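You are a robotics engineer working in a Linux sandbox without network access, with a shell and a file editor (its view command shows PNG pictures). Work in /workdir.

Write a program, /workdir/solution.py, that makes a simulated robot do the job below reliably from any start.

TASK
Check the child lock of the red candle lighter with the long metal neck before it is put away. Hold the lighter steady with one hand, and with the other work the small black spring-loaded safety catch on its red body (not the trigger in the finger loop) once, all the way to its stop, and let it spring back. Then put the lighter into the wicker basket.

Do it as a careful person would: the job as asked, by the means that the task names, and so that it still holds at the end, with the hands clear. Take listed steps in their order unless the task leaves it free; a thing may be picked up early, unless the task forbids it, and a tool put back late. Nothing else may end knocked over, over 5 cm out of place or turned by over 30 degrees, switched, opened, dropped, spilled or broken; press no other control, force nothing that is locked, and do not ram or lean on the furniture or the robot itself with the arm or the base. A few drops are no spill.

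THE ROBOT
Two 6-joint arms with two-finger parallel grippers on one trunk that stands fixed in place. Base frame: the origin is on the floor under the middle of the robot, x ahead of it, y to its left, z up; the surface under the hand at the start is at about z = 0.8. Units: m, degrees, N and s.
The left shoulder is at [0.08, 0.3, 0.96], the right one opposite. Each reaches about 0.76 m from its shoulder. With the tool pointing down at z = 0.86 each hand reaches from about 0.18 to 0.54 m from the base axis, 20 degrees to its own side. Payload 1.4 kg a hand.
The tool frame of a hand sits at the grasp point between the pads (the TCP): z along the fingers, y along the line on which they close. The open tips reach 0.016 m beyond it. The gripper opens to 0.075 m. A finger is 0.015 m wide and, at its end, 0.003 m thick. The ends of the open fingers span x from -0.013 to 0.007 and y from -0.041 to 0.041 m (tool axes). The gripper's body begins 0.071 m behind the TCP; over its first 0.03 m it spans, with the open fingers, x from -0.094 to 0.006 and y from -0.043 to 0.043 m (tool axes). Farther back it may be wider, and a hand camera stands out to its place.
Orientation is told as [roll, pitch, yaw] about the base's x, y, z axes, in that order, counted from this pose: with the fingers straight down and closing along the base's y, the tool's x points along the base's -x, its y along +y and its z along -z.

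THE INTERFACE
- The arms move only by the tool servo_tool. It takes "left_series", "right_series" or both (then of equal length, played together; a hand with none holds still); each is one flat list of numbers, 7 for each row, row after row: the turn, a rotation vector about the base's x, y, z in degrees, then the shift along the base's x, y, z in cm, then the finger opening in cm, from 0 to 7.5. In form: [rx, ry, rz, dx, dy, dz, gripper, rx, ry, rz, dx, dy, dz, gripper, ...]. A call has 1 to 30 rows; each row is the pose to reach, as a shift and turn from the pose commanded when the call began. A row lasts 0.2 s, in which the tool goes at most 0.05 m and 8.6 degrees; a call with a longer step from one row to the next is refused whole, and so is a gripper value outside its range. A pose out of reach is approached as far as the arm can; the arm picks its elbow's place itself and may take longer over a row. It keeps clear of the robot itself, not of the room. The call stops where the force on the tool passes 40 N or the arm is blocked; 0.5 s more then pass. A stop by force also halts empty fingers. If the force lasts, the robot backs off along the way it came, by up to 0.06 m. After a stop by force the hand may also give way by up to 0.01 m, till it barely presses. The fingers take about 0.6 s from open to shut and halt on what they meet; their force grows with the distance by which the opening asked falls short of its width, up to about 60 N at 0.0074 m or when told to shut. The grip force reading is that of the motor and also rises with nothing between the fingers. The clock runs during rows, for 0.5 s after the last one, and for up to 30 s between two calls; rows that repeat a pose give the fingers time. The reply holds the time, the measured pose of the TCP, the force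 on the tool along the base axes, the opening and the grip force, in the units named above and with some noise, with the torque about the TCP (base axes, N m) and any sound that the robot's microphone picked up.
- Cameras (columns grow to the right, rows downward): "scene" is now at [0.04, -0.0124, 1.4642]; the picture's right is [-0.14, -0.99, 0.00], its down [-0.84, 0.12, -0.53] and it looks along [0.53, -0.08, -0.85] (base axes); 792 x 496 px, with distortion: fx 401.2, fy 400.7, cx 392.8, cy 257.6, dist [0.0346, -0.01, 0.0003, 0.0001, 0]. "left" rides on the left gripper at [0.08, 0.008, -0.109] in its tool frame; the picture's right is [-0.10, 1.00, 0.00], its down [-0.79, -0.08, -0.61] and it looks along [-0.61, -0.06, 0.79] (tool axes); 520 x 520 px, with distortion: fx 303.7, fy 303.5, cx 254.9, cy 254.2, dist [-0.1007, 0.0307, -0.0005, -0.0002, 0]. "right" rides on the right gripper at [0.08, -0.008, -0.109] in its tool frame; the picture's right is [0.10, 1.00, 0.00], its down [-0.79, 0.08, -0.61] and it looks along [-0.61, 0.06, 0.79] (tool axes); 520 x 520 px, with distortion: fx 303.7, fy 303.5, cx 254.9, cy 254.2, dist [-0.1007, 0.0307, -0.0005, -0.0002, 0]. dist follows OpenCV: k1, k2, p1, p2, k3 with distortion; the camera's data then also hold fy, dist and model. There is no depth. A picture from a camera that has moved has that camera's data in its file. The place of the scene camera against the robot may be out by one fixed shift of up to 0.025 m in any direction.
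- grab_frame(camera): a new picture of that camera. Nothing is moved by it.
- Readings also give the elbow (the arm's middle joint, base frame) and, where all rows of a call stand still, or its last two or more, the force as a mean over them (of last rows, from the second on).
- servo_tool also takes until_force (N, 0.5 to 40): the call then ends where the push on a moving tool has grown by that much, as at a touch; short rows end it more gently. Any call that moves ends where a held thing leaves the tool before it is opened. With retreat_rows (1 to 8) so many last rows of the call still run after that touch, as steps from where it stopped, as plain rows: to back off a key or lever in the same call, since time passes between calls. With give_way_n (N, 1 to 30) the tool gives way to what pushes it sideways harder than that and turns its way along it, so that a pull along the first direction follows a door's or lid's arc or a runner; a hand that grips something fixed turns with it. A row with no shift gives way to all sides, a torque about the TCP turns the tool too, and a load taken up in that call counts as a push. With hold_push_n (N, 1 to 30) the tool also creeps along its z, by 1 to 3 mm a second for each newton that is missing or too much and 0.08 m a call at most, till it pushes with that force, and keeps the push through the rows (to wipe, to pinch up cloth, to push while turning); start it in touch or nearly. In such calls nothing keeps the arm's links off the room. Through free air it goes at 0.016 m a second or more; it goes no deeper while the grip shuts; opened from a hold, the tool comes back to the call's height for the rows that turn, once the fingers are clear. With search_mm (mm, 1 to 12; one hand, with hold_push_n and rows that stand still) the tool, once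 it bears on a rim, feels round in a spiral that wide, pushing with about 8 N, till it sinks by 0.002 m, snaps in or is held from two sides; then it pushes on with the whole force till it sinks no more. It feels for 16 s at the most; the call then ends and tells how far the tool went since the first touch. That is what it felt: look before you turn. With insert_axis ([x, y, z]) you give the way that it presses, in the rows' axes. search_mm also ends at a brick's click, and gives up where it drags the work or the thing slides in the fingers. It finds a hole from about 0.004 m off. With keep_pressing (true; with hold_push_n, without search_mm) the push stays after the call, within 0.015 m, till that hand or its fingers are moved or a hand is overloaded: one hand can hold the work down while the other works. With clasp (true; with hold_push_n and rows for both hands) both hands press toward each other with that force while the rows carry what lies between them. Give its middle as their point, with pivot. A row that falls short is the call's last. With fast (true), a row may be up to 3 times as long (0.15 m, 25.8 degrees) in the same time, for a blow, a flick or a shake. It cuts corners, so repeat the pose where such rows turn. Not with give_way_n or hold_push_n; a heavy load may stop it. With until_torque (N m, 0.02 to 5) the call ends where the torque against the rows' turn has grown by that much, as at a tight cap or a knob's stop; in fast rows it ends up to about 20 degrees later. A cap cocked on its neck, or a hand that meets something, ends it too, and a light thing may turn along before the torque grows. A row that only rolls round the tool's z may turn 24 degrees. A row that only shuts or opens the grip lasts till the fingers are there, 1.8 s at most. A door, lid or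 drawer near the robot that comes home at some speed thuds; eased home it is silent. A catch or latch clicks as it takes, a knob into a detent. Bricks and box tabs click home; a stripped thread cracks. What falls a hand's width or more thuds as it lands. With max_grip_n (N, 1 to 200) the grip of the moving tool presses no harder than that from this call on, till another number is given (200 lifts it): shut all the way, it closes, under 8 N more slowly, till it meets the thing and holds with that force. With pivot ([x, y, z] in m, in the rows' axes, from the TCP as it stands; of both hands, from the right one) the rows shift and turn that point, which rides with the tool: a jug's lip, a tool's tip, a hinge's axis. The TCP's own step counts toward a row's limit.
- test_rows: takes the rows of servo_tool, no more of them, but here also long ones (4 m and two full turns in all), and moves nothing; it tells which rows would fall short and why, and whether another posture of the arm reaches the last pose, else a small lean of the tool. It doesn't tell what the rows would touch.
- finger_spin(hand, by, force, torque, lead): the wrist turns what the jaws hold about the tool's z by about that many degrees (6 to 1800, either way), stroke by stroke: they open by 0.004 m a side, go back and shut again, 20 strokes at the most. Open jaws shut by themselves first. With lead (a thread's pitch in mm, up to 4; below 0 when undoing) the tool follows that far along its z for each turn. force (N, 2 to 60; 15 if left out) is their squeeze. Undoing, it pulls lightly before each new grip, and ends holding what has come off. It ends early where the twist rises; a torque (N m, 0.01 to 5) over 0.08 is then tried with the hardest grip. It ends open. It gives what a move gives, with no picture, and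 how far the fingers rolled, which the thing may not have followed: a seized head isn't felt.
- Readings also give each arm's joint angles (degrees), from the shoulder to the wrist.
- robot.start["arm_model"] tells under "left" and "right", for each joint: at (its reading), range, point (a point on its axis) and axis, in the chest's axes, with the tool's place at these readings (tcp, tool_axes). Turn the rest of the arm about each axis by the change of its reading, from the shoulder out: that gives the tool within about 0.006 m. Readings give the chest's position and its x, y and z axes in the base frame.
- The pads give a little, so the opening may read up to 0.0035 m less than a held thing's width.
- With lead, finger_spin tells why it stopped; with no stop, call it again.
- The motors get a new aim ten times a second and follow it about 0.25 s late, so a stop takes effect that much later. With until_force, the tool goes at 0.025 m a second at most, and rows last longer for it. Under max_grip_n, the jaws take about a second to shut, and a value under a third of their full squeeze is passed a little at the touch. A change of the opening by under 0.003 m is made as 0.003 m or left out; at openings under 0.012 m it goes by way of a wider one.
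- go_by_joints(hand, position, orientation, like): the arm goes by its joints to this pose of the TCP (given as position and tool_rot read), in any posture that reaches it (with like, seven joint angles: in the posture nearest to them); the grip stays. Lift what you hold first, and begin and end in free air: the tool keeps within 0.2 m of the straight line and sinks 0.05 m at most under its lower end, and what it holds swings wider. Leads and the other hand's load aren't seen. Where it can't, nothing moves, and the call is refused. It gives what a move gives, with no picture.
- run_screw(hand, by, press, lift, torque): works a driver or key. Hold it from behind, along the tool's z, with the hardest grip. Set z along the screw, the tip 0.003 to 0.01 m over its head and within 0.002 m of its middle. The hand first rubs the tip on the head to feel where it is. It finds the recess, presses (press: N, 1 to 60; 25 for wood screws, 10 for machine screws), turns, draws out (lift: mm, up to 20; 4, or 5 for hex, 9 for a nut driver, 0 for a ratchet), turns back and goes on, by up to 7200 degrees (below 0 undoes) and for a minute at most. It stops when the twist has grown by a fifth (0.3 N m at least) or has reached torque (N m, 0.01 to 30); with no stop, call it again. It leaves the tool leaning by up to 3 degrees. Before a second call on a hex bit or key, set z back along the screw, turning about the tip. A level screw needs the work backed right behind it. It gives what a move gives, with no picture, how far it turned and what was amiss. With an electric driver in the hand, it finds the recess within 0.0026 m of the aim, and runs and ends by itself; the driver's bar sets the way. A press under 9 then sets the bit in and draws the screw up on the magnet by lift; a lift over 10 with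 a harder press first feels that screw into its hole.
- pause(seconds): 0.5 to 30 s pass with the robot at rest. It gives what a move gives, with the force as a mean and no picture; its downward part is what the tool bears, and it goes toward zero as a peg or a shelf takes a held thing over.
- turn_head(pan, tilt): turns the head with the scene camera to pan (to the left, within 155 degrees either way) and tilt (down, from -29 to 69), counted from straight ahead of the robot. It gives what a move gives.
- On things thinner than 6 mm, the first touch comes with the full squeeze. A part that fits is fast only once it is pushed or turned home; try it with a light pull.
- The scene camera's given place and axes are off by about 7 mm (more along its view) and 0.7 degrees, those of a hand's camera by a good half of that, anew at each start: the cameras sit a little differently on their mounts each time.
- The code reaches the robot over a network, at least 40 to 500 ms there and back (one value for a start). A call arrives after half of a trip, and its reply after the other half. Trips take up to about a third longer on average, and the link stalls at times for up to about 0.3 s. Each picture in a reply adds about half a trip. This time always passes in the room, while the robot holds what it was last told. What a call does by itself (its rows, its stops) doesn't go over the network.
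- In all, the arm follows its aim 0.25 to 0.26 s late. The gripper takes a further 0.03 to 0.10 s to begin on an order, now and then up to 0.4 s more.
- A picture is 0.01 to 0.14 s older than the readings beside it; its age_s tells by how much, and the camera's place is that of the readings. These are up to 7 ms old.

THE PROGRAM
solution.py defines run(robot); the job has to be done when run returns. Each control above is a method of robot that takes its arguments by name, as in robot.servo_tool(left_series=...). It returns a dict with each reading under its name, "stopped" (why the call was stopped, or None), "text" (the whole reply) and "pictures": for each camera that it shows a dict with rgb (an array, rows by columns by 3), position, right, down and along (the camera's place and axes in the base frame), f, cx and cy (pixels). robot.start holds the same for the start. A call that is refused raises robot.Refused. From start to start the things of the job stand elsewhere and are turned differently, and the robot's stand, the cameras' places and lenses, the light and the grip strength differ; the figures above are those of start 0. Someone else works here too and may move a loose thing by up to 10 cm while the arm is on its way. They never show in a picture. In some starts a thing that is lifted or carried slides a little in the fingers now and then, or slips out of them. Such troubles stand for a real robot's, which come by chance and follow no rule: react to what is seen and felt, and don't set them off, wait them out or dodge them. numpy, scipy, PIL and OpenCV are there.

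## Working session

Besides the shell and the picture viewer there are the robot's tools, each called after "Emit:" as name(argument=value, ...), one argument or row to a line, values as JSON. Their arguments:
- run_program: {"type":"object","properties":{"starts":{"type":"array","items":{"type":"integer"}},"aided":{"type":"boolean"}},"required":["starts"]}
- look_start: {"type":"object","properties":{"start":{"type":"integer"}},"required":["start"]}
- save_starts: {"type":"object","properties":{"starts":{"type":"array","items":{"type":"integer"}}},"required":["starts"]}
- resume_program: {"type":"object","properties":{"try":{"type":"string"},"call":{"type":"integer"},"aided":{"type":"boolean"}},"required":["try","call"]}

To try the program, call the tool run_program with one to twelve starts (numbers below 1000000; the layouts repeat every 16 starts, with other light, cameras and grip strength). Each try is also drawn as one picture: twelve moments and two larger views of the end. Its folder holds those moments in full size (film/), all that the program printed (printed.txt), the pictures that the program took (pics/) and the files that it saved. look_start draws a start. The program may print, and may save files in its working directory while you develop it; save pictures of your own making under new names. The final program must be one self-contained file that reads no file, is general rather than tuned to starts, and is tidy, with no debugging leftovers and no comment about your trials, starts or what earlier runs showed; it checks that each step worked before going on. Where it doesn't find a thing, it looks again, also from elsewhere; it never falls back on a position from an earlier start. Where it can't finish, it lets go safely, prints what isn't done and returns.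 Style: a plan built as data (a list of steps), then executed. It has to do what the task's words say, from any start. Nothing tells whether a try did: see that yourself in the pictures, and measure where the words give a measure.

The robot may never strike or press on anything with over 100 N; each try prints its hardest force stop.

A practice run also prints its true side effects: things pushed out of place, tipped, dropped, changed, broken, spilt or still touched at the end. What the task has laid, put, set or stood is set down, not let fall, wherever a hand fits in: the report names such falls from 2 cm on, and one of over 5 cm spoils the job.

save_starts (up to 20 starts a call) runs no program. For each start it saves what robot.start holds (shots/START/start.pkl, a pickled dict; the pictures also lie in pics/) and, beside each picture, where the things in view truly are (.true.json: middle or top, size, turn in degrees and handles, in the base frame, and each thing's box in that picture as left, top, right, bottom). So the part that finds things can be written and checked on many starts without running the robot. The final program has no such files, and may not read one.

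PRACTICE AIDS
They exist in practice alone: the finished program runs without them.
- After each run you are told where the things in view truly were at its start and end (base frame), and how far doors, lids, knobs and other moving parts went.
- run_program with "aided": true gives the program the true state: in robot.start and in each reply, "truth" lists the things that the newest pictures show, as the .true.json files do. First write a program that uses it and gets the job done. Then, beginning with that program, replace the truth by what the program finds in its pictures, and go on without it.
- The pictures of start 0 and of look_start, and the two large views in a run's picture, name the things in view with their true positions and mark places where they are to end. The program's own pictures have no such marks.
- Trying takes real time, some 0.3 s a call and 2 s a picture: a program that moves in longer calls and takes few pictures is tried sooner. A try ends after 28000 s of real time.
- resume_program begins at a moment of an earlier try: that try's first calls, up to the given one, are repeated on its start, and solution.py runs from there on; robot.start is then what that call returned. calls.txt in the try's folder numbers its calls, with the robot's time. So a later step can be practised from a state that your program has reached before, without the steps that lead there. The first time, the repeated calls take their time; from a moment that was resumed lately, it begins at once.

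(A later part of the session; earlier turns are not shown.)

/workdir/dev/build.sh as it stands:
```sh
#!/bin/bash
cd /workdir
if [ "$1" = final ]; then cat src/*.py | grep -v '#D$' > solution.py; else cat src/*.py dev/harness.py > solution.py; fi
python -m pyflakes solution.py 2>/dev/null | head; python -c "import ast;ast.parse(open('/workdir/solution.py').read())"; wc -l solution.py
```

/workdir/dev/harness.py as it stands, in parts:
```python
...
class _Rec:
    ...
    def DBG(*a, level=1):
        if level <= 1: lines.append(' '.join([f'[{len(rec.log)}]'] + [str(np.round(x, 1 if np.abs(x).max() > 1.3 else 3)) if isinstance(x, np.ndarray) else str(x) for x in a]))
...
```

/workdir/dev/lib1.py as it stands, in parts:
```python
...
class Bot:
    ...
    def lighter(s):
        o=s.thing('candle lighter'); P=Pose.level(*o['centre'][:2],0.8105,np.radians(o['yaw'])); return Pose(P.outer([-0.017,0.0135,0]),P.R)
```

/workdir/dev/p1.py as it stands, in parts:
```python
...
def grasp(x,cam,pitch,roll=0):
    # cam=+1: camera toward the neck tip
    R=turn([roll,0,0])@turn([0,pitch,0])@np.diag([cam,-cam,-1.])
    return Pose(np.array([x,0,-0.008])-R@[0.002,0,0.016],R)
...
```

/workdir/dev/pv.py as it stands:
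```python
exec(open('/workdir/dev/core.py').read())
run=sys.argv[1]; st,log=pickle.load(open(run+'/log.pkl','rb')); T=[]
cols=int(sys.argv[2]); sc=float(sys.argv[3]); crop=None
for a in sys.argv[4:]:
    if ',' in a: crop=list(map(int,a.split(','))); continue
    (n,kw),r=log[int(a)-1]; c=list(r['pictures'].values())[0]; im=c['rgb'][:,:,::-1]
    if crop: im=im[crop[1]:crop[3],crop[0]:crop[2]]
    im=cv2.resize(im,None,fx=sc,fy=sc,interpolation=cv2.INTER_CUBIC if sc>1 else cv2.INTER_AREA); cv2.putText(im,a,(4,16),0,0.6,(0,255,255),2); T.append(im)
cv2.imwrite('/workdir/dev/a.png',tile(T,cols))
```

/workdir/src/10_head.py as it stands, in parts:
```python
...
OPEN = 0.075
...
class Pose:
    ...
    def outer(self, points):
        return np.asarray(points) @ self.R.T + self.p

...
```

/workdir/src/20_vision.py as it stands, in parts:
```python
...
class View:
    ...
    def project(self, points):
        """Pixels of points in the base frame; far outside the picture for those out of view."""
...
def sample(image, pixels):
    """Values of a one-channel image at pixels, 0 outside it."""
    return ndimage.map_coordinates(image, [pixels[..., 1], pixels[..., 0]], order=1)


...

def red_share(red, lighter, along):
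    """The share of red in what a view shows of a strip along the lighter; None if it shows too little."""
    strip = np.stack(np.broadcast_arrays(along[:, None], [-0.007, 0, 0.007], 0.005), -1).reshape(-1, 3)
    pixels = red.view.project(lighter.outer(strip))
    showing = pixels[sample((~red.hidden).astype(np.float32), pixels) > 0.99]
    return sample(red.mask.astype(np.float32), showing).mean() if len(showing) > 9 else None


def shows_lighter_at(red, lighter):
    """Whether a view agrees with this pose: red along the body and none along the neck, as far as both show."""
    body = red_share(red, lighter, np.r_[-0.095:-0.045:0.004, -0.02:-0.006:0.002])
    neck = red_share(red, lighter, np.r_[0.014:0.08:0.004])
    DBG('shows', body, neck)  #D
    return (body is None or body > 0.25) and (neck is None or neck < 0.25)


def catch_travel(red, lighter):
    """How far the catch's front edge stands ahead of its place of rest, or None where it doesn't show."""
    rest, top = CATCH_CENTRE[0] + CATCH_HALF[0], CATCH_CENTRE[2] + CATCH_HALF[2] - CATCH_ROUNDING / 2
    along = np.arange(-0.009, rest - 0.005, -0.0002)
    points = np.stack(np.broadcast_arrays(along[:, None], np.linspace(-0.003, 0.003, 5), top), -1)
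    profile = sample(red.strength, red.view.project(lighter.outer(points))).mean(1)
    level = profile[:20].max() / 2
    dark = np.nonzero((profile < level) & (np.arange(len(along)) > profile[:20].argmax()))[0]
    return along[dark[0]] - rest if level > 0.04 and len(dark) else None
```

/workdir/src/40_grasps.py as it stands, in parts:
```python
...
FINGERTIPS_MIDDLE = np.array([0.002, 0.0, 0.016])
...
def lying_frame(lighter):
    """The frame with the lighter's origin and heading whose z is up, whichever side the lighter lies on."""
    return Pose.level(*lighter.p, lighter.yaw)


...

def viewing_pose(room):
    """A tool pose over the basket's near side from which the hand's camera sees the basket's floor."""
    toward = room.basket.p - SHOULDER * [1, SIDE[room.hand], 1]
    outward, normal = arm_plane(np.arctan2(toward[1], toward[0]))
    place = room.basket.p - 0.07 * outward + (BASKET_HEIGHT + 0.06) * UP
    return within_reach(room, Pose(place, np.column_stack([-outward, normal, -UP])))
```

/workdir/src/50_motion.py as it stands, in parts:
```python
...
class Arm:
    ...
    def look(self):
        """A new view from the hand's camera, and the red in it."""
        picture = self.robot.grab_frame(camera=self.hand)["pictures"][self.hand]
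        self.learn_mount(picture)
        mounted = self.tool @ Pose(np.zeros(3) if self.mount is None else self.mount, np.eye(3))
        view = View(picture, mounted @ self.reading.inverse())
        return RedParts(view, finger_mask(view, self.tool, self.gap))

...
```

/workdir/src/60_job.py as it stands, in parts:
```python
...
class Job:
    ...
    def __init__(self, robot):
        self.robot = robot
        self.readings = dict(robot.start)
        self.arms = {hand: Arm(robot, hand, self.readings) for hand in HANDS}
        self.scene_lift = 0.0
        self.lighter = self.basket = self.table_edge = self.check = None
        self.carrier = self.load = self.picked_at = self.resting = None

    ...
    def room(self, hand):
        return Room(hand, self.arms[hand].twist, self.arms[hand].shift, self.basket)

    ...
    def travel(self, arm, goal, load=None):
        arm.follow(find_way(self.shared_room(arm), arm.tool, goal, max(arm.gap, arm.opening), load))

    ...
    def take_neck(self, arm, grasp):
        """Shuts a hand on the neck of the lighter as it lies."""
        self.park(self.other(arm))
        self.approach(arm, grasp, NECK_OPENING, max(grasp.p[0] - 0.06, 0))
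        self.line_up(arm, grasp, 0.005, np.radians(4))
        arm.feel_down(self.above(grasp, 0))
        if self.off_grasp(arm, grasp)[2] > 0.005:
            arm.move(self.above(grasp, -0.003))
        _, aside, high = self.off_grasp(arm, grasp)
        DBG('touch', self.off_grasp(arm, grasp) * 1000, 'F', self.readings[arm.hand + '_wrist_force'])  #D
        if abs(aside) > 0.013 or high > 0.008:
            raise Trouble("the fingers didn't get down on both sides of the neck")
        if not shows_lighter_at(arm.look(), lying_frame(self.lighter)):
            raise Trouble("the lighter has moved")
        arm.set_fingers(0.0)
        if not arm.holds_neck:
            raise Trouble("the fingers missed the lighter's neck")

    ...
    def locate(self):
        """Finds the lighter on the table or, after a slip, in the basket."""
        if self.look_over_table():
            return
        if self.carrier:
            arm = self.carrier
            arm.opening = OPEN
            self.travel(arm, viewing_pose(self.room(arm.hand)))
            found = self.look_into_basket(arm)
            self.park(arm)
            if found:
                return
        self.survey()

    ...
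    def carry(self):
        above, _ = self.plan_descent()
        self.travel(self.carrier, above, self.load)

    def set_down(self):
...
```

Emit:
run_program(
  starts=[0,1,2,4],
  aided=true,
)

```text
start 0: the program ran to its end; ended at 91 s after 45 calls; force stops 0; side effects: none; picture: runs/013_start0/film.png
truly, at the start (base frame, m): candle lighter middle [0.341, 0.056, 0.81], turned 101.0 degrees; lighter safety button middle [0.337, 0.006, 0.823], slid to -0.0 (shut 0.0, open 0.012); wicker basket middle [0.67, 0.03, 0.865], turned 90.0 degrees; candle snuffer middle [0.452, -0.4, 0.824], turned 0.0 degrees; sponge middle [0.62, -0.32, 0.816]; first table drawer middle [0.504, 0.417, 0.682], slid to 0.0 (shut 0.0, open 0.34); drinking glass middle [0.6, -0.5, 0.855], turned 0.0 degrees; stylus middle [0.643, 0.42, 0.805], turned 8.0 degrees; lighter trigger middle [0.36, 0.009, 0.81], slid to -0.0 (shut 0.0, open 0.008); third table drawer middle [0.504, -0.527, 0.682], slid to 0.0 (shut 0.0, open 0.34); second table drawer middle [0.504, -0.055, 0.682], slid to 0.0 (shut 0.0, open 0.34); lid middle [0.63, 0.6, 0.848], turned -80.0 degrees; clay mask jar middle [0.63, 0.6, 0.825], turned -80.0 degrees; screw-top bubble bath bottle middle [0.79, -0.27, 0.891], turned -90.0 degrees; makeup brush middle [0.69, 0.515, 0.816], turned 4.0 degrees; lid middle [0.79, -0.27, 0.978], turned -90.0 degrees
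truly, at the end (base frame, m): candle lighter middle [0.341, 0.056, 0.81], turned 101.0 degrees; lighter safety button middle [0.337, 0.006, 0.823], slid to -0.0 (shut 0.0, open 0.012); wicker basket middle [0.67, 0.03, 0.865], turned 90.0 degrees; candle snuffer middle [0.452, -0.4, 0.824], turned 0.0 degrees; sponge middle [0.62, -0.32, 0.816]; first table drawer middle [0.504, 0.417, 0.682], slid to 0.0 (shut 0.0, open 0.34); drinking glass middle [0.6, -0.5, 0.855], turned 0.0 degrees; lighter trigger middle [0.36, 0.009, 0.81], slid to -0.0 (shut 0.0, open 0.008); stylus middle [0.643, 0.42, 0.805], turned 8.0 degrees; third table drawer middle [0.504, -0.527, 0.682], slid to 0.0 (shut 0.0, open 0.34); second table drawer middle [0.504, -0.055, 0.682], slid to 0.0 (shut 0.0, open 0.34)
truly, parts that move: lighter safety button slides from 0 (shut) to 12 (open) mm: -0 at the start, -0 to -0 on the way, -0 at the end; first table drawer slides from 0 (shut) to 340 (open) mm: 0 at the start, 0 to 0 on the way, 0 at the end; lighter trigger slides from 0 (shut) to 8 (open) mm: -0 at the start, -0 to -0 on the way, -0 at the end; third table drawer slides from 0 (shut) to 340 (open) mm: 0 at the start, 0 to 0 on the way, 0 at the end; second table drawer slides from 0 (shut) to 340 (open) mm: 0 at the start, 0 to 0 on the way, 0 at the end
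Trouble in 'hold the lighter steady': the lighter has moved
Trouble in 'hold the lighter steady': the lighter has moved
Trouble in 'hold the lighter steady': the lighter has moved
Trouble in 'hold the lighter steady': the lighter has moved
Not done: hold the lighter steady; set the fingers at the catch; slide the catch to its stop; let the catch spring back; take both hands off; find the lighter again; pick the lighter up; carry it over the basket; set it down in the basket; see that it lies in the basket

start 1: the program ran to its end; ended at 163 s after 81 calls; force stops 0; side effects: none; picture: runs/013_start1/film.png
truly, at the start (base frame, m): candle lighter middle [0.382, -0.088, 0.81], turned -115.0 degrees; lighter safety button middle [0.415, -0.049, 0.823], slid to -0.0 (shut 0.0, open 0.012); wicker basket middle [0.67, -0.02, 0.865], turned 90.0 degrees; candle snuffer middle [0.452, -0.45, 0.824], turned 0.0 degrees; first table drawer middle [0.504, 0.367, 0.682], slid to 0.0 (shut 0.0, open 0.34); sponge middle [0.62, -0.37, 0.816]; stylus middle [0.643, 0.37, 0.805], turned 8.0 degrees; lighter trigger middle [0.395, -0.038, 0.81], slid to -0.0 (shut 0.0, open 0.008); second table drawer middle [0.504, -0.105, 0.682], slid to 0.0 (shut 0.0, open 0.34); drinking glass middle [0.6, -0.55, 0.855], turned 0.0 degrees; lid middle [0.63, 0.55, 0.848], turned -80.0 degrees; clay mask jar middle [0.63, 0.55, 0.825], turned -80.0 degrees; third table drawer middle [0.504, -0.577, 0.682], slid to 0.0 (shut 0.0, open 0.34); screw-top bubble bath bottle middle [0.79, -0.32, 0.891], turned -90.0 degrees; lid middle [0.79, -0.32, 0.978], turned -90.0 degrees
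truly, at the end (base frame, m): candle lighter middle [0.352, -0.029, 0.81], turned -116.0 degrees; lighter safety button middle [0.385, 0.009, 0.823], slid to -0.0 (shut 0.0, open 0.012); wicker basket middle [0.67, -0.02, 0.865], turned 90.0 degrees; candle snuffer middle [0.452, -0.45, 0.824], turned 0.0 degrees; first table drawer middle [0.504, 0.367, 0.682], slid to 0.0 (shut 0.0, open 0.34); sponge middle [0.62, -0.37, 0.816]; lighter trigger middle [0.366, 0.02, 0.81], slid to -0.0 (shut 0.0, open 0.008); stylus middle [0.643, 0.37, 0.805], turned 8.0 degrees; drinking glass middle [0.6, -0.55, 0.855], turned 0.0 degrees; second table drawer middle [0.504, -0.105, 0.682], slid to 0.0 (shut 0.0, open 0.34); lid middle [0.63, 0.55, 0.848], turned -80.0 degrees; clay mask jar middle [0.63, 0.55, 0.825], turned -80.0 degrees; third table drawer middle [0.504, -0.577, 0.682], slid to 0.0 (shut 0.0, open 0.34); makeup brush middle [0.69, 0.465, 0.816], turned 4.0 degrees
truly, parts that move: lighter safety button slides from 0 (shut) to 12 (open) mm: -0 at the start, -0 to -0 on the way, -0 at the end; first table drawer slides from 0 (shut) to 340 (open) mm: 0 at the start, 0 to 0 on the way, 0 at the end; lighter trigger slides from 0 (shut) to 8 (open) mm: -0 at the start, -0 to -0 on the way, -0 at the end; second table drawer slides from 0 (shut) to 340 (open) mm: 0 at the start, 0 to 0 on the way, 0 at the end; third table drawer slides from 0 (shut) to 340 (open) mm: 0 at the start, 0 to 0 on the way, 0 at the end
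Trouble in 'hold the lighter steady': the lighter has been moved
Trouble in 'hold the lighter steady': the lighter has moved
Trouble in 'hold the lighter steady': the lighter has moved
Trouble in 'hold the lighter steady': the lighter has moved
Not done: hold the lighter steady; set the fingers at the catch; slide the catch to its stop; let the catch spring back; take both hands off; find the lighter again; pick the lighter up; carry it over the basket; set it down in the basket; see that it lies in the basket

start 2: the program ran to its end; ended at 161 s after 73 calls; force stops 0; side effects: none; picture: runs/013_start2/film.png
truly, at the start (base frame, m): candle lighter middle [0.363, -0.017, 0.81], turned 104.0 degrees; lighter safety button middle [0.361, -0.068, 0.823], slid to -0.0 (shut 0.0, open 0.012); wicker basket middle [0.57, -0.02, 0.865], turned 90.0 degrees; sponge middle [0.52, -0.37, 0.816]; candle snuffer middle [0.352, -0.45, 0.824], turned 0.0 degrees; stylus middle [0.543, 0.37, 0.805], turned 8.0 degrees; first table drawer middle [0.404, 0.367, 0.682], slid to 0.0 (shut 0.0, open 0.34); lighter trigger middle [0.383, -0.064, 0.81], slid to -0.0 (shut 0.0, open 0.008); drinking glass middle [0.5, -0.55, 0.855], turned 0.0 degrees; second table drawer middle [0.404, -0.105, 0.682], slid to 0.0 (shut 0.0, open 0.34); lid middle [0.53, 0.55, 0.848], turned -80.0 degrees; makeup brush middle [0.59, 0.465, 0.816], turned 4.0 degrees; clay mask jar middle [0.53, 0.55, 0.825], turned -80.0 degrees; screw-top bubble bath bottle middle [0.69, -0.32, 0.891], turned -90.0 degrees; lid middle [0.69, -0.32, 0.978], turned -90.0 degrees; third table drawer middle [0.404, -0.577, 0.682], slid to 0.0 (shut 0.0, open 0.34)
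truly, at the end (base frame, m): candle lighter middle [0.325, 0.027, 0.81], turned 95.0 degrees; lighter safety button middle [0.316, -0.023, 0.823], slid to -0.0 (shut 0.0, open 0.012); wicker basket middle [0.57, -0.02, 0.865], turned 90.0 degrees; candle snuffer middle [0.352, -0.45, 0.824], turned 0.0 degrees; sponge middle [0.52, -0.37, 0.816]; stylus middle [0.543, 0.37, 0.805], turned 8.0 degrees; first table drawer middle [0.404, 0.367, 0.682], slid to 0.0 (shut 0.0, open 0.34); drinking glass middle [0.5, -0.55, 0.855], turned 0.0 degrees; lid middle [0.53, 0.55, 0.848], turned -80.0 degrees; clay mask jar middle [0.53, 0.55, 0.825], turned -80.0 degrees; lighter trigger middle [0.338, -0.023, 0.81], slid to -0.0 (shut 0.0, open 0.008); makeup brush middle [0.59, 0.465, 0.816], turned 4.0 degrees; second table drawer middle [0.404, -0.105, 0.682], slid to 0.0 (shut 0.0, open 0.34); third table drawer middle [0.404, -0.577, 0.682], slid to 0.0 (shut 0.0, open 0.34); lid middle [0.69, -0.32, 0.978], turned -90.0 degrees; screw-top bubble bath bottle middle [0.69, -0.32, 0.891], turned -90.0 degrees
truly, parts that move: lighter safety button slides from 0 (shut) to 12 (open) mm: -0 at the start, -0 to -0 on the way, -0 at the end; first table drawer slides from 0 (shut) to 340 (open) mm: 0 at the start, 0 to 0 on the way, 0 at the end; lighter trigger slides from 0 (shut) to 8 (open) mm: -0 at the start, -0 to -0 on the way, -0 at the end; second table drawer slides from 0 (shut) to 340 (open) mm: 0 at the start, 0 to 0 on the way, 0 at the end; third table drawer slides from 0 (shut) to 340 (open) mm: 0 at the start, 0 to 0 on the way, 0 at the end; towel warmer door turns from 0 (shut) to 110 (open) degrees: 0 at the start, 0 to 0 on the way, 0 at the end
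Trouble in 'make room for both hands': the lighter has moved
Trouble in 'hold the lighter steady': the lighter has moved
Trouble in 'hold the lighter steady': the lighter has moved
Trouble in 'hold the lighter steady': the lighter has moved
Trouble in 'hold the lighter steady': the lighter has moved
Not done: hold the lighter steady; set the fingers at the catch; slide the catch to its stop; let the catch spring back; take both hands off; find the lighter again; pick the lighter up; carry it over the basket; set it down in the basket; see that it lies in the basket

start 4: the program ran to its end; ended at 136 s after 76 calls; force stops 0; side effects: none; picture: runs/013_start4/film.png
truly, at the start (base frame, m): candle lighter middle [0.329, -0.053, 0.81], turned -153.0 degrees; lighter safety button middle [0.379, -0.042, 0.823], slid to -0.0 (shut 0.0, open 0.012); wicker basket middle [0.594, -0.089, 0.865], turned -88.0 degrees; first table drawer middle [0.454, 0.317, 0.682], slid to 0.0 (shut 0.0, open 0.34); stylus middle [0.593, 0.32, 0.805], turned 8.0 degrees; candle snuffer middle [0.402, -0.5, 0.824], turned 0.0 degrees; lid middle [0.58, 0.5, 0.848], turned -80.0 degrees; clay mask jar middle [0.58, 0.5, 0.825], turned -80.0 degrees; second table drawer middle [0.454, -0.155, 0.682], slid to 0.0 (shut 0.0, open 0.34); sponge middle [0.57, -0.42, 0.816]; lighter trigger middle [0.37, -0.021, 0.81], slid to -0.0 (shut 0.0, open 0.008); makeup brush middle [0.64, 0.415, 0.816], turned 4.0 degrees; drinking glass middle [0.55, -0.6, 0.855], turned 0.0 degrees; third table drawer middle [0.454, -0.627, 0.682], slid to 0.0 (shut 0.0, open 0.34); screw-top bubble bath bottle middle [0.74, -0.37, 0.891], turned -90.0 degrees; candle lid middle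 [0.8, 0.13, 0.806], turned 0.0 degrees
truly, at the end (base frame, m): candle lighter middle [0.355, -0.061, 0.81], turned -168.0 degrees; lighter safety button middle [0.406, -0.064, 0.823], slid to -0.0 (shut 0.0, open 0.012); wicker basket middle [0.594, -0.089, 0.865], turned -88.0 degrees; candle snuffer middle [0.402, -0.5, 0.824], turned 0.0 degrees; sponge middle [0.57, -0.42, 0.816]; first table drawer middle [0.454, 0.317, 0.682], slid to 0.0 (shut 0.0, open 0.34); stylus middle [0.593, 0.32, 0.805], turned 8.0 degrees; lighter trigger middle [0.403, -0.042, 0.81], slid to -0.0 (shut 0.0, open 0.008); second table drawer middle [0.454, -0.155, 0.682], slid to 0.0 (shut 0.0, open 0.34); drinking glass middle [0.55, -0.6, 0.855], turned 0.0 degrees; makeup brush middle [0.64, 0.415, 0.816], turned 4.0 degrees; third table drawer middle [0.454, -0.627, 0.682], slid to 0.0 (shut 0.0, open 0.34); lid middle [0.74, -0.37, 0.978], turned -90.0 degrees; screw-top bubble bath bottle middle [0.74, -0.37, 0.891], turned -90.0 degrees
truly, parts that move: lighter safety button slides from 0 (shut) to 12 (open) mm: -0 at the start, -0 to -0 on the way, -0 at the end; first table drawer slides from 0 (shut) to 340 (open) mm: 0 at the start, 0 to 0 on the way, 0 at the end; second table drawer slides from 0 (shut) to 340 (open) mm: 0 at the start, 0 to 0 on the way, 0 at the end; lighter trigger slides from 0 (shut) to 8 (open) mm: -0 at the start, -0 to -0 on the way, -0 at the end; third table drawer slides from 0 (shut) to 340 (open) mm: 0 at the start, 0 to 0 on the way, 0 at the end
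Trouble in 'hold the lighter steady': the lighter has moved
Trouble in 'hold the lighter steady': the lighter has moved
Trouble in 'hold the lighter steady': the lighter has moved
Trouble in 'hold the lighter steady': the lighter has moved
Not done: hold the lighter steady; set the fingers at the catch; slide the catch to its stop; let the catch spring back; take both hands off; find the lighter again; pick the lighter up; carry it over the basket; set it down in the basket; see that it lies in the basket
```

```bash
cd /workdir && head -22 runs/013_start0/dbg.txt | cut -c1-200; grep -h -E "shows|unmoved|first sight|Trouble" runs/013_start[24]/dbg.txt | cut -c1-170; python dev/pv.py runs/013_start0 2 0.8 $(grep -m1 shows runs/013_start0/dbg.txt | tr -d '[' | cut -d']' -f1) $(grep -m1 'first sight' runs/013_start0/dbg.txt | tr -d '[' | cut -d']' -f1)
```

```text
[0] == find the lighter and the basket
        truth 1 -0.0 -0.0 [0.341, 0.056, 0.81] 101.0 0
[1] survey lighter [0.333 0.045 0.81 ] 101.2 up 1 basket [0.674 0.036 0.8  ] 90.3 edge 0.299
[1] == make room for both hands
[1] check left slack 27
[1] == hold the lighter steady
[4] first sight left q 0.89 error [4.  8.  3.3] shift [4.  8.  3.3] twist [-0.742 -0.875  0.788]
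[4] room [ 93.  179.9 390.8]
[8] touch [-0.9  1.2  2.4] F [1.4, -0.3, 0.5]
[9] shows 0.9038967 0.31922734
Trouble in 'hold the lighter steady': the lighter has moved
[12] == find the lighter and the basket
[13] survey lighter [0.333 0.045 0.81 ] 101.1 up 1 basket [0.674 0.036 0.8  ] 90.2 edge 0.299
[13] == make room for both hands
[13] check left slack 27
[13] == hold the lighter steady
[15] first sight left q 0.87 error [ 0.039 -0.415 -0.067] shift [4.  7.5 3.2] twist [-0.849 -0.587  0.836]
[15] room [ 92.3 180.  390.7]
[19] touch [3.3 2.5 3.4] F [0.6, -0.6, 0.8]
[20] shows 0.9053313 0.33909905
Trouble in 'hold the lighter steady': the lighter has moved
[23] == find the lighter and the basket
[4] first sight left q 0.91 error [  4.3 -15.4  -2.1] shift [  4.3 -15.4  -2.1] twist [-2.5  0.2  0. ]
[5] unmoved? [-0.62  -0.349 -0.081]
Trouble in 'make room for both hands': the lighter has moved
[13] first sight left q 0.89 error [0.323 0.127 0.973] shift [  4.6 -15.3  -1.1] twist [-2.5  0.7  0.1]
[18] shows 1.0 0.0
[28] first sight left q 0.87 error [0.8 3.  7.7] shift [  5.3 -12.3   6.6] twist [-1.8  0.3 -0.1]
[34] shows 0.92448884 0.39017102
Trouble in 'hold the lighter steady': the lighter has moved
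[40] first sight left q 0.87 error [-0.776  0.655 -0.237] shift [  4.6 -11.7   6.3] twist [-1.9  0.2 -0.1]
[46] shows 0.92806333 0.36249134
Trouble in 'hold the lighter steady': the lighter has moved
[52] first sight left q 0.87 error [-0.208 -0.334 -0.045] shift [  4.4 -12.    6.3] twist [-1.8  0.1 -0.2]
[58] shows 0.9497344 0.35284242
Trouble in 'hold the lighter steady': the lighter has moved
[64] first sight left q 0.87 error [-0.375 -0.311 -0.595] shift [  4.  -12.3   5.7] twist [-2.  -0.1 -0.2]
[70] shows 0.94304883 0.31624368
Trouble in 'hold the lighter steady': the lighter has moved
[4] first sight right q 1.00 error [ 11.9 -17.1  -0.9] shift [ 11.9 -17.1  -0.9] twist [-0.4  0.3 -1.5]
[5] unmoved? [-1.3  2.   0. ]
[14] shows 0.9413398 0.0
[24] first sight left q 0.78 error [13.2 -8.  -3. ] shift [13.2 -8.  -3. ] twist [ 2.  -2.5 -0.2]
[25] unmoved? None
[27] unmoved? [-0.329  0.14  -0.041]
[33] shows 0.9063993 0.37943387
Trouble in 'hold the lighter steady': the lighter has moved
[40] first sight left q 0.72 error [-1.9 -0.4 -0.7] shift [11.4 -8.4 -3.7] twist [ 2.4 -2.9 -0.3]
[44] shows 0.9289134 0.32999638
Trouble in 'hold the lighter steady': the lighter has moved
[51] first sight left q 0.78 error [ 0.178  0.197 -0.109] shift [11.5 -8.2 -3.8] twist [ 2.2 -2.9 -0.2]
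[56] shows 0.9109267 0.30163822
Trouble in 'hold the lighter steady': the lighter has moved
[63] first sight left q 0.75 error [-0.531  0.339  0.506] shift [11.  -7.8 -3.3] twist [ 1.8 -2.9 -0.3]
[72] shows 0.92744243 0.36991653
Trouble in 'hold the lighter steady': the lighter has moved
```

View /workdir/dev/a.png

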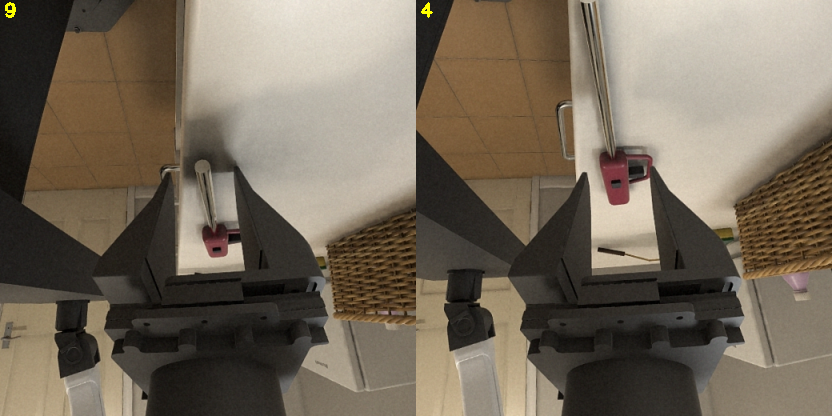

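```bash
cd /workdir && cat > dev/ed.py <<'E'
def sub(p, old, new, count=1):
    p='/workdir/src/'+p; s=open(p).read(); assert old in s, (p, old); open(p,'w').write(s.replace(old,new) if count==0 else s.replace(old,new,count))
def between(p, a, b, new):
    p='/workdir/src/'+p; s=open(p).read(); i=s.index(a); j=s.index(b,i) if b else len(s); open(p,'w').write(s[:i]+new+s[j:])
E
python - <<'E'
exec(open('/workdir/dev/ed.py').read())
between('20_vision.py','def red_share','def catch_travel','''def red_share(red, lighter, along, across):
    """The share of red in what a view shows of a strip along the lighter; None if it shows too little."""
    strip = np.stack(np.broadcast_arrays(along[:, None], [-across, 0, across], 0.004), -1).reshape(-1, 3)
    pixels = red.view.project(lighter.outer(strip))
    showing = pixels[sample((~red.hidden).astype(np.float32), pixels) > 0.99]
    return sample(red.mask.astype(np.float32), showing).mean() if len(showing) > 9 else None


def shows_neck_at(red, lighter, along):
    """Whether a view agrees with this pose: red along the body, and none at this place on the neck."""
    body = red_share(red, lighter, np.r_[-0.095:-0.045:0.004, -0.02:-0.006:0.002], 0.007)
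    neck = red_share(red, lighter, along + np.r_[0:0.02:0.002], 0.003)
    DBG('shows', body, neck)  #D
    return (body is None or body > 0.25) and (neck is None or neck < 0.25)


''')
sub('60_job.py','shows_lighter_at(arm.look(), lying_frame(self.lighter))','shows_neck_at(arm.look(), lying_frame(self.lighter), grasp.outer(FINGERTIPS_MIDDLE)[0])')
between('40_grasps.py','\n\ndef viewing_pose',None,'')
sub('60_job.py','''        if self.carrier:
            arm = self.carrier
            arm.opening = OPEN
            self.travel(arm, viewing_pose(self.room(arm.hand)))
''','''        if self.over_basket:
            arm, pose = self.over_basket
            arm.opening = OPEN
            self.travel(arm, pose)
''')
sub('60_job.py','self.carrier = self.load = self.picked_at = self.resting = None','self.carrier = self.load = self.picked_at = self.resting = self.over_basket = None')
sub('60_job.py','''        self.travel(self.carrier, above, self.load)
''','''        self.over_basket = self.carrier, above
        self.travel(self.carrier, above, self.load)
''')
E
dev/build.sh; grep -E "check|survey|truth" runs/013_start4/dbg.txt | head -12 | cut -c1-170; grep -E "check|survey|truth|sight" runs/013_start2/dbg.txt | head -12 | cut -c1-170
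```

```text
1388 solution.py
        truth 1 -0.0 -0.0 [0.329, -0.053, 0.81] -153.0 0
[1] survey lighter [ 0.364 -0.064  0.81 ] -153.1 up 1 basket [ 0.611 -0.098  0.8  ] 92.2 edge 0.260
[1] check left slack 16
        truth 22 -0.0 -0.0 [0.355, -0.061, 0.81] -168.0 0
[22] survey lighter [ 0.388 -0.078  0.81 ] -168.2 up 1 basket [ 0.61  -0.098  0.8  ] 92.3 edge 0.261
[22] check left slack 28
[38] survey lighter [ 0.387 -0.078  0.81 ] -168.3 up 1 basket [ 0.609 -0.098  0.8  ] 92.3 edge 0.260
[38] check left slack 27
[49] survey lighter [ 0.388 -0.078  0.81 ] -168.3 up 1 basket [ 0.609 -0.098  0.8  ] 92.3 edge 0.260
[49] check left slack 27
[61] survey lighter [ 0.387 -0.078  0.81 ] -168.2 up 1 basket [ 0.609 -0.098  0.8  ] 92.2 edge 0.260
[61] check left slack 28
        truth 1 -0.0 -0.0 [0.363, -0.017, 0.81] 104.0 0
[1] survey lighter [ 0.361 -0.047  0.81 ] 103.8 up 1 basket [ 0.578 -0.031  0.8  ] 90.8 edge 0.207
[1] check left slack -8
[4] first sight left q 0.91 error [  4.3 -15.4  -2.1] shift [  4.3 -15.4  -2.1] twist [-2.5  0.2  0. ]
        truth 7 -0.0 None [0.361, 0.026, 0.81] 102.0 5
        truth 11 -0.0 -0.0 [0.364, 0.028, 0.81] 102.0 0
[11] survey lighter [ 0.361 -0.002  0.81 ] 101.9 up 1 basket [ 0.578 -0.031  0.8  ] 90.8 edge 0.205
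[11] check left slack -8
[13] first sight left q 0.89 error [0.323 0.127 0.973] shift [  4.6 -15.3  -1.1] twist [-2.5  0.7  0.1]
        truth 26 -0.0 -0.0 [0.325, 0.027, 0.81] 95.0 0
[26] survey lighter [ 0.319 -0.002  0.81 ] 95.7 up 1 basket [ 0.578 -0.031  0.8  ] 90.8 edge 0.206
[26] check left slack 28
```

Emit:
run_program(
  starts=[0,1,2,4],
  aided=true,
)

```text
start 0: the program ran to its end; ended at 199 s after 86 calls; force stops 0; side effects: none; picture: runs/014_start0/film.png
truly, at the start (base frame, m): candle lighter middle [0.341, 0.056, 0.81], turned 101.0 degrees; lighter safety button middle [0.337, 0.006, 0.823], slid to -0.0 (shut 0.0, open 0.012); wicker basket middle [0.67, 0.03, 0.865], turned 90.0 degrees; candle snuffer middle [0.452, -0.4, 0.824], turned 0.0 degrees; sponge middle [0.62, -0.32, 0.816]; first table drawer middle [0.504, 0.417, 0.682], slid to 0.0 (shut 0.0, open 0.34); drinking glass middle [0.6, -0.5, 0.855], turned 0.0 degrees; stylus middle [0.643, 0.42, 0.805], turned 8.0 degrees; lighter trigger middle [0.36, 0.009, 0.81], slid to -0.0 (shut 0.0, open 0.008); third table drawer middle [0.504, -0.527, 0.682], slid to 0.0 (shut 0.0, open 0.34); second table drawer middle [0.504, -0.055, 0.682], slid to 0.0 (shut 0.0, open 0.34); lid middle [0.63, 0.6, 0.848], turned -80.0 degrees; clay mask jar middle [0.63, 0.6, 0.825], turned -80.0 degrees; screw-top bubble bath bottle middle [0.79, -0.27, 0.891], turned -90.0 degrees; makeup brush middle [0.69, 0.515, 0.816], turned 4.0 degrees; lid middle [0.79, -0.27, 0.978], turned -90.0 degrees
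truly, at the end (base frame, m): candle lighter middle [0.457, 0.111, 0.812], turned 127.0 degrees; wicker basket middle [0.67, 0.03, 0.865], turned 90.0 degrees; candle snuffer middle [0.452, -0.4, 0.824], turned 0.0 degrees; sponge middle [0.62, -0.32, 0.816]; first table drawer middle [0.504, 0.417, 0.682], slid to 0.0 (shut 0.0, open 0.34); lighter trigger middle [0.481, 0.066, 0.808], slid to -0.0 (shut 0.0, open 0.008); drinking glass middle [0.6, -0.5, 0.855], turned 0.0 degrees; stylus middle [0.643, 0.42, 0.805], turned 8.0 degrees; third table drawer middle [0.504, -0.527, 0.682], slid to 0.0 (shut 0.0, open 0.34); second table drawer middle [0.504, -0.055, 0.682], slid to 0.0 (shut 0.0, open 0.34); lid middle [0.63, 0.6, 0.848], turned -80.0 degrees; clay mask jar middle [0.63, 0.6, 0.825], turned -80.0 degrees; makeup brush middle [0.69, 0.515, 0.816], turned 4.0 degrees
truly, parts that move: lighter safety button slides from 0 (shut) to 12 (open) mm: -0 at the start, -0 to 12 on the way, -0 at the end; first table drawer slides from 0 (shut) to 340 (open) mm: 0 at the start, 0 to 0 on the way, 0 at the end; lighter trigger slides from 0 (shut) to 8 (open) mm: -0 at the start, -0 to -0 on the way, -0 at the end; third table drawer slides from 0 (shut) to 340 (open) mm: 0 at the start, 0 to 0 on the way, 0 at the end; second table drawer slides from 0 (shut) to 340 (open) mm: 0 at the start, 0 to 0 on the way, 0 at the end
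Trouble in 'hold the lighter steady': the lighter isn't where it was last seen
      STOP 49 stopped in row 9 (right hand): the held thing left the tool; the comma
Trouble in 'carry it over the basket': the right arm was stopped in row 9 (right hand): the held thing left the tool; the commanded pose is now the measured one
Trouble in 'pick the lighter up': the lighter isn't where it was last seen
Trouble in 'pick the lighter up': the lighter has been moved
Trouble in 'pick the lighter up': the lighter isn't where it was last seen
Trouble in 'pick the lighter up': the lighter isn't where it was last seen
Not done: pick the lighter up; carry it over the basket; set it down in the basket; see that it lies in the basket

start 1: the program ran to its end; ended at 354 s after 164 calls; force stops 0; side effects: none; picture: runs/014_start1/film.png
truly, at the start (base frame, m): candle lighter middle [0.382, -0.088, 0.81], turned -115.0 degrees; lighter safety button middle [0.415, -0.049, 0.823], slid to -0.0 (shut 0.0, open 0.012); wicker basket middle [0.67, -0.02, 0.865], turned 90.0 degrees; candle snuffer middle [0.452, -0.45, 0.824], turned 0.0 degrees; first table drawer middle [0.504, 0.367, 0.682], slid to 0.0 (shut 0.0, open 0.34); sponge middle [0.62, -0.37, 0.816]; stylus middle [0.643, 0.37, 0.805], turned 8.0 degrees; lighter trigger middle [0.395, -0.038, 0.81], slid to -0.0 (shut 0.0, open 0.008); second table drawer middle [0.504, -0.105, 0.682], slid to 0.0 (shut 0.0, open 0.34); drinking glass middle [0.6, -0.55, 0.855], turned 0.0 degrees; lid middle [0.63, 0.55, 0.848], turned -80.0 degrees; clay mask jar middle [0.63, 0.55, 0.825], turned -80.0 degrees; third table drawer middle [0.504, -0.577, 0.682], slid to 0.0 (shut 0.0, open 0.34); screw-top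 bubble bath bottle middle [0.79, -0.32, 0.891], turned -90.0 degrees; lid middle [0.79, -0.32, 0.978], turned -90.0 degrees
truly, at the end (base frame, m): candle lighter middle [0.704, -0.025, 0.818], turned 84.0 degrees; lighter safety button middle [0.686, -0.073, 0.831], slid to -0.0 (shut 0.0, open 0.012); wicker basket middle [0.67, -0.02, 0.865], turned 90.0 degrees; candle snuffer middle [0.452, -0.45, 0.824], turned 0.0 degrees; first table drawer middle [0.504, 0.367, 0.682], slid to 0.0 (shut 0.0, open 0.34); sponge middle [0.62, -0.37, 0.816]; stylus middle [0.643, 0.37, 0.805], turned 8.0 degrees; drinking glass middle [0.6, -0.55, 0.855], turned 0.0 degrees; second table drawer middle [0.504, -0.105, 0.682], slid to 0.0 (shut 0.0, open 0.34); clay mask jar middle [0.63, 0.55, 0.825], turned -80.0 degrees; third table drawer middle [0.504, -0.577, 0.682], slid to 0.0 (shut 0.0, open 0.34); makeup brush middle [0.69, 0.465, 0.816], turned 4.0 degrees
truly, parts that move: lighter safety button slides from 0 (shut) to 12 (open) mm: -0 at the start, -0 to 12 on the way, -0 at the end; first table drawer slides from 0 (shut) to 340 (open) mm: 0 at the start, 0 to 0 on the way, 0 at the end; lighter trigger slides from 0 (shut) to 8 (open) mm: -0 at the start, -0 to -0 on the way, -0 at the end; second table drawer slides from 0 (shut) to 340 (open) mm: 0 at the start, 0 to 0 on the way, 0 at the end; third table drawer slides from 0 (shut) to 340 (open) mm: 0 at the start, 0 to 0 on the way, 0 at the end
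Trouble in 'make room for both hands': the lighter has been moved
Trouble in 'make room for both hands': the lighter has moved
Trouble in 'set it down in the basket': the hand didn't get down to the basket's floor
Trouble in 'set it down in the basket': the hand didn't get down to the basket's floor
Done.

start 2: the program ran to its end; ended at 151 s after 75 calls; force stops 0; side effects: none; picture: runs/014_start2/film.png
truly, at the start (base frame, m): candle lighter middle [0.363, -0.017, 0.81], turned 104.0 degrees; lighter safety button middle [0.361, -0.068, 0.823], slid to -0.0 (shut 0.0, open 0.012); wicker basket middle [0.57, -0.02, 0.865], turned 90.0 degrees; sponge middle [0.52, -0.37, 0.816]; candle snuffer middle [0.352, -0.45, 0.824], turned 0.0 degrees; stylus middle [0.543, 0.37, 0.805], turned 8.0 degrees; first table drawer middle [0.404, 0.367, 0.682], slid to 0.0 (shut 0.0, open 0.34); lighter trigger middle [0.383, -0.064, 0.81], slid to -0.0 (shut 0.0, open 0.008); drinking glass middle [0.5, -0.55, 0.855], turned 0.0 degrees; second table drawer middle [0.404, -0.105, 0.682], slid to 0.0 (shut 0.0, open 0.34); lid middle [0.53, 0.55, 0.848], turned -80.0 degrees; makeup brush middle [0.59, 0.465, 0.816], turned 4.0 degrees; clay mask jar middle [0.53, 0.55, 0.825], turned -80.0 degrees; screw-top bubble bath bottle middle [0.69, -0.32, 0.891], turned -90.0 degrees; lid middle [0.69, -0.32, 0.978], turned -90.0 degrees; third table drawer middle [0.404, -0.577, 0.682], slid to 0.0 (shut 0.0, open 0.34)
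truly, at the end (base frame, m): candle lighter middle [0.622, -0.025, 0.818], turned 94.0 degrees; lighter safety button middle [0.612, -0.074, 0.831], slid to -0.0 (shut 0.0, open 0.012); wicker basket middle [0.57, -0.02, 0.865], turned 90.0 degrees; candle snuffer middle [0.352, -0.45, 0.824], turned 0.0 degrees; sponge middle [0.52, -0.37, 0.816]; stylus middle [0.543, 0.37, 0.805], turned 8.0 degrees; first table drawer middle [0.404, 0.367, 0.682], slid to 0.0 (shut 0.0, open 0.34); drinking glass middle [0.5, -0.55, 0.855], turned 0.0 degrees; lid middle [0.53, 0.55, 0.848], turned -80.0 degrees; clay mask jar middle [0.53, 0.55, 0.825], turned -80.0 degrees; makeup brush middle [0.59, 0.465, 0.816], turned 4.0 degrees; second table drawer middle [0.404, -0.105, 0.682], slid to 0.0 (shut 0.0, open 0.34); lid middle [0.69, -0.32, 0.978], turned -90.0 degrees; screw-top bubble bath bottle middle [0.69, -0.32, 0.891], turned -90.0 degrees; third table drawer middle [0.404, -0.577, 0.682], slid to 0.0 (shut 0.0, open 0.34); lighter trigger middle [0.634, -0.074, 0.818], slid to -0.0 (shut 0.0, open 0.008)
truly, parts that move: lighter safety button slides from 0 (shut) to 12 (open) mm: -0 at the start, -0 to 12 on the way, -0 at the end; first table drawer slides from 0 (shut) to 340 (open) mm: 0 at the start, 0 to 0 on the way, 0 at the end; lighter trigger slides from 0 (shut) to 8 (open) mm: -0 at the start, -0 to -0 on the way, -0 at the end; second table drawer slides from 0 (shut) to 340 (open) mm: 0 at the start, 0 to 0 on the way, 0 at the end; third table drawer slides from 0 (shut) to 340 (open) mm: 0 at the start, 0 to 0 on the way, 0 at the end; towel warmer door turns from 0 (shut) to 110 (open) degrees: 0 at the start, 0 to 0 on the way, 0 at the end
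Done.

start 4: the program ran to its end; ended at 249 s after 173 calls; force stops 0; side effects: none; picture: runs/014_start4/film.png
truly, at the start (base frame, m): candle lighter middle [0.329, -0.053, 0.81], turned -153.0 degrees; lighter safety button middle [0.379, -0.042, 0.823], slid to -0.0 (shut 0.0, open 0.012); wicker basket middle [0.594, -0.089, 0.865], turned -88.0 degrees; first table drawer middle [0.454, 0.317, 0.682], slid to 0.0 (shut 0.0, open 0.34); stylus middle [0.593, 0.32, 0.805], turned 8.0 degrees; candle snuffer middle [0.402, -0.5, 0.824], turned 0.0 degrees; lid middle [0.58, 0.5, 0.848], turned -80.0 degrees; clay mask jar middle [0.58, 0.5, 0.825], turned -80.0 degrees; second table drawer middle [0.454, -0.155, 0.682], slid to 0.0 (shut 0.0, open 0.34); sponge middle [0.57, -0.42, 0.816]; lighter trigger middle [0.37, -0.021, 0.81], slid to -0.0 (shut 0.0, open 0.008); makeup brush middle [0.64, 0.415, 0.816], turned 4.0 degrees; drinking glass middle [0.55, -0.6, 0.855], turned 0.0 degrees; third table drawer middle [0.454, -0.627, 0.682], slid to 0.0 (shut 0.0, open 0.34); screw-top bubble bath bottle middle [0.74, -0.37, 0.891], turned -90.0 degrees; candle lid middle [0.8, 0.13, 0.806], turned 0.0 degrees
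truly, at the end (base frame, m): candle lighter middle [0.594, -0.091, 0.818], turned -91.0 degrees; lighter safety button middle [0.609, -0.042, 0.831], slid to -0.0 (shut 0.0, open 0.012); wicker basket middle [0.596, -0.089, 0.865], turned -88.0 degrees; candle snuffer middle [0.402, -0.5, 0.824], turned 0.0 degrees; first table drawer middle [0.454, 0.317, 0.682], slid to 0.0 (shut 0.0, open 0.34); sponge middle [0.57, -0.42, 0.816]; stylus middle [0.593, 0.32, 0.805], turned 8.0 degrees; second table drawer middle [0.454, -0.155, 0.682], slid to 0.0 (shut 0.0, open 0.34); drinking glass middle [0.55, -0.6, 0.855], turned 0.0 degrees; makeup brush middle [0.64, 0.415, 0.816], turned 4.0 degrees; lighter trigger middle [0.586, -0.04, 0.818], slid to -0.0 (shut 0.0, open 0.008); lid middle [0.74, -0.37, 0.978], turned -90.0 degrees; third table drawer middle [0.454, -0.627, 0.682], slid to 0.0 (shut 0.0, open 0.34); screw-top bubble bath bottle middle [0.74, -0.37, 0.891], turned -90.0 degrees
truly, parts that move: lighter safety button slides from 0 (shut) to 12 (open) mm: -0 at the start, -0 to 12 on the way, -0 at the end; first table drawer slides from 0 (shut) to 340 (open) mm: 0 at the start, 0 to 0 on the way, 0 at the end; second table drawer slides from 0 (shut) to 340 (open) mm: 0 at the start, 0 to 0 on the way, 0 at the end; lighter trigger slides from 0 (shut) to 8 (open) mm: -0 at the start, -0 to -0 on the way, -0 at the end; third table drawer slides from 0 (shut) to 340 (open) mm: 0 at the start, 0 to 0 on the way, 0 at the end
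Trouble in 'set the fingers at the catch': the fingertips don't get to the catch
Trouble in 'set the fingers at the catch': the lighter isn't where it was last seen
Done.
```

```bash
cd /workdir && echo "## 0"; sed -n '/pick the lighter up/,$p' runs/014_start0/dbg.txt | cut -c1-190; echo "## 1"; sed -n '/== pick the lighter up/,$p' runs/014_start1/dbg.txt | grep -v "==" | cut -c1-190
```

```text
## 0
[38] == pick the lighter up
[40] first sight right q 0.98 error [ 3.4  4.2 -3.2] shift [13.6 -0.1 -3.5] twist [-1.   2.9  4.3]
[40] room [ 66.4 109.2 142. ]
[43] touch [-2.2  2.4  1. ] F [7.4, 7.7, 0.5]
[44] shows 1.0 0.0
[46] == carry it over the basket
        truth 47 -0.0 -0.0 [0.403, 0.011, 0.842] 104.0 0 inB [-0.019, 0.267, 0.042]
[47] load q 0.98 slid [-0.681  1.193  0.419] [-1.  -1.7 -0.7] gap 0.0071
[48] basket 86 agrees 1.00 refit 1.00 [ 1.7  0.1 -0.2]
[48] believed [-0.016  0.268  0.043]
[48] delivery slack 10 [ 0.005 -0.026  0.167 -0.796  0.285]
      STOP 49 stopped in row 9 (right hand): the held thing left the tool; the comma
Trouble in 'carry it over the basket': the right arm was stopped in row 9 (right hand): the held thing left the tool; the commanded pose is now the measured one
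[52] == find the lighter again
        truth 53 -0.0 -0.0 [0.457, 0.111, 0.812] 127.0 160
[55] in basket? []
[61] survey lighter [0.479 0.111 0.811] 129.0 up -1 basket [0.674 0.034 0.8  ] 90.1 edge 0.302
[61] == pick the lighter up
Trouble in 'pick the lighter up': the lighter isn't where it was last seen
[66] == find the lighter again
[67] survey lighter [0.484 0.112 0.81 ] 126.9 up -1 basket [0.674 0.033 0.8  ] 90.1 edge 0.301
[67] == pick the lighter up
[69] first sight left q 0.60 error [-39.4  57.8   5.1] shift [-35.   66.4   9.2] twist [-1.3 -1.2  0.8]
[70] unmoved? None
[72] unmoved? None
Trouble in 'pick the lighter up': the lighter has been moved
[74] == find the lighter again
[75] survey lighter [0.483 0.112 0.81 ] 126.8 up -1 basket [0.674 0.034 0.8  ] 90.1 edge 0.300
[75] == pick the lighter up
Trouble in 'pick the lighter up': the lighter isn't where it was last seen
[80] == find the lighter again
[81] survey lighter [0.484 0.112 0.81 ] 126.9 up -1 basket [0.674 0.033 0.8  ] 90.0 edge 0.301
[81] == pick the lighter up
Trouble in 'pick the lighter up': the lighter isn't where it was last seen
Not done: pick the lighter up; carry it over the basket; set it down in the basket; see that it lies in the basket
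## 1
[69] first sight left q 0.98 error [ 0.4  6.4 -4.8] shift [16.8 13.8 -5.2] twist [3.7 2.3 0.8]
[69] room [ 52.4 177.4  79.6]
[75] touch [0.1 0.2 1.8] F [-1.1, 0.7, -0.4]
[76] shows 1.0 0.0
        truth 79 -0.0 -0.0 [0.321, -0.054, 0.838] -101.0 1 inB [-0.034, 0.349, 0.038]
[79] load q 0.98 slid [ 0.676 -0.466 -0.358] [-0.65  -1.165 -0.477] gap 0.0072
[80] basket 83 agrees 0.94 refit 0.94 [ 0.646  0.098 -0.133]
[80] believed [-0.033  0.353  0.041]
[80] delivery slack 8 [-0.006 -0.021 -0.164 -0.721  0.321]
        truth 84 -0.0 -0.0 [0.53, -0.033, 1.001] -12.0 44 inB [-0.013, 0.14, 0.201]
[84] load q 0.98 slid [-0.173  0.53  -0.048] [ 0.387 -0.106  0.313] gap 0.0072
[85] basket 49 agrees 0.80 refit 0.80 [-0.147  0.769 -0.01 ]
[85] believed [-0.007  0.127  0.215]
[85] delivery slack 9 [-0.008 -0.022 -0.187 -0.728  0.273]
[89] floor True [10.  -6.8 19.4] F [-3.6, 1.8, 0.7]
Trouble in 'set it down in the basket': the hand didn't get down to the basket's floor
        truth 100 -0.0 -0.0 [0.317, -0.056, 0.81] -103.0 0
[100] survey lighter [ 0.34  -0.045  0.811] -103.1 up 1 basket [ 0.681 -0.019  0.8  ] 90.5 edge 0.303
[102] first sight left q 0.99 error [ 1.  -1.6 -0.7] shift [17.8 12.1 -5.8] twist [4.5 2.9 0.9]
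[102] room [ 62.8 181.6  71.5]
[109] touch [ 1.4 -0.9  2.6] F [0.4, -0.8, -0.3]
[110] shows 1.0 0.0
        truth 113 -0.0 -0.0 [0.315, -0.054, 0.838] -103.0 1 inB [-0.034, 0.355, 0.038]
[113] load q 0.98 slid [-0.186 -1.044 -0.601] [-0.8 -1.4 -0.4] gap 0.0072
[114] basket 86 agrees 0.94 refit 0.93 [ 0.266  0.14  -0.126]
[114] believed [-0.035  0.357  0.04 ]
[114] delivery slack 10 [-0.007 -0.027 -0.148 -0.716  0.34 ]
        truth 118 -0.0 -0.0 [0.577, -0.026, 1.005] 33.0 47 inB [-0.006, 0.093, 0.205]
[118] load q 0.99 slid [-0.353  0.558 -0.394] [0.224 0.149 0.129] gap 0.0072
[119] basket 60 agrees 0.97 refit 0.97 [ 0.549  0.988 -0.017]
[119] believed [-0.     0.078  0.221]
[119] delivery slack 10 [-0.007 -0.026 -0.151 -0.722  0.34 ]
[123] floor True [ 9.  -6.  18.9] F [-6.8, 3.0, 1.1]
Trouble in 'set it down in the basket': the hand didn't get down to the basket's floor
        truth 135 -0.0 -0.0 [0.317, -0.054, 0.81] -102.0 0
[135] survey lighter [ 0.339 -0.043  0.811] -101.8 up 1 basket [ 0.681 -0.019  0.8  ] 90.3 edge 0.302
[137] first sight left q 0.99 error [-0.008 -0.298 -0.014] shift [17.8 11.8 -5.9] twist [4.7 2.9 1.1]
[137] room [ 63.9 179.2  72.9]
[143] touch [3.6 2.2 1.5] F [-0.1, -1.2, 0.2]
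[144] shows 1.0 0.0
        truth 147 -0.0 -0.0 [0.318, -0.052, 0.838] -102.0 1 inB [-0.032, 0.352, 0.038]
[147] load q 0.99 slid [ 0.3  1.9 -0.8] [-0.555 -0.997 -0.29 ] gap 0.0072
[148] basket 84 agrees 0.95 refit 0.95 [ 0.283  0.128 -0.154]
[148] believed [-0.034  0.355  0.04 ]
[148] delivery slack 9 [-0.007 -0.028 -0.133 -0.73   0.363]
        truth 152 -0.0 -0.0 [0.57, -0.03, 0.995] 24.0 46 inB [-0.01, 0.1, 0.195]
[152] load q 0.99 slid [2.  2.7 2.4] [0.166 0.607 0.653] gap 0.0072
[153] basket 45 agrees 0.82 refit 0.82 [ 0.395  1.086 -0.022]
[153] believed [-0.004  0.086  0.21 ]
[153] delivery slack 10 [-0.007 -0.015 -0.158 -0.673  0.293]
[157] floor True [10.6 -7.9 14.3] F [3.9, -2.9, -0.4]
        truth 158 -0.0 -0.0 [0.701, -0.023, 0.833] 81.0 45 inB [-0.003, -0.031, 0.033]
        truth 163 -0.0 -0.0 [0.704, -0.025, 0.818] 84.0 0 inB [-0.005, -0.034, 0.018]
[163] in basket? [-0.059 -0.025  0.018]
Done.
```

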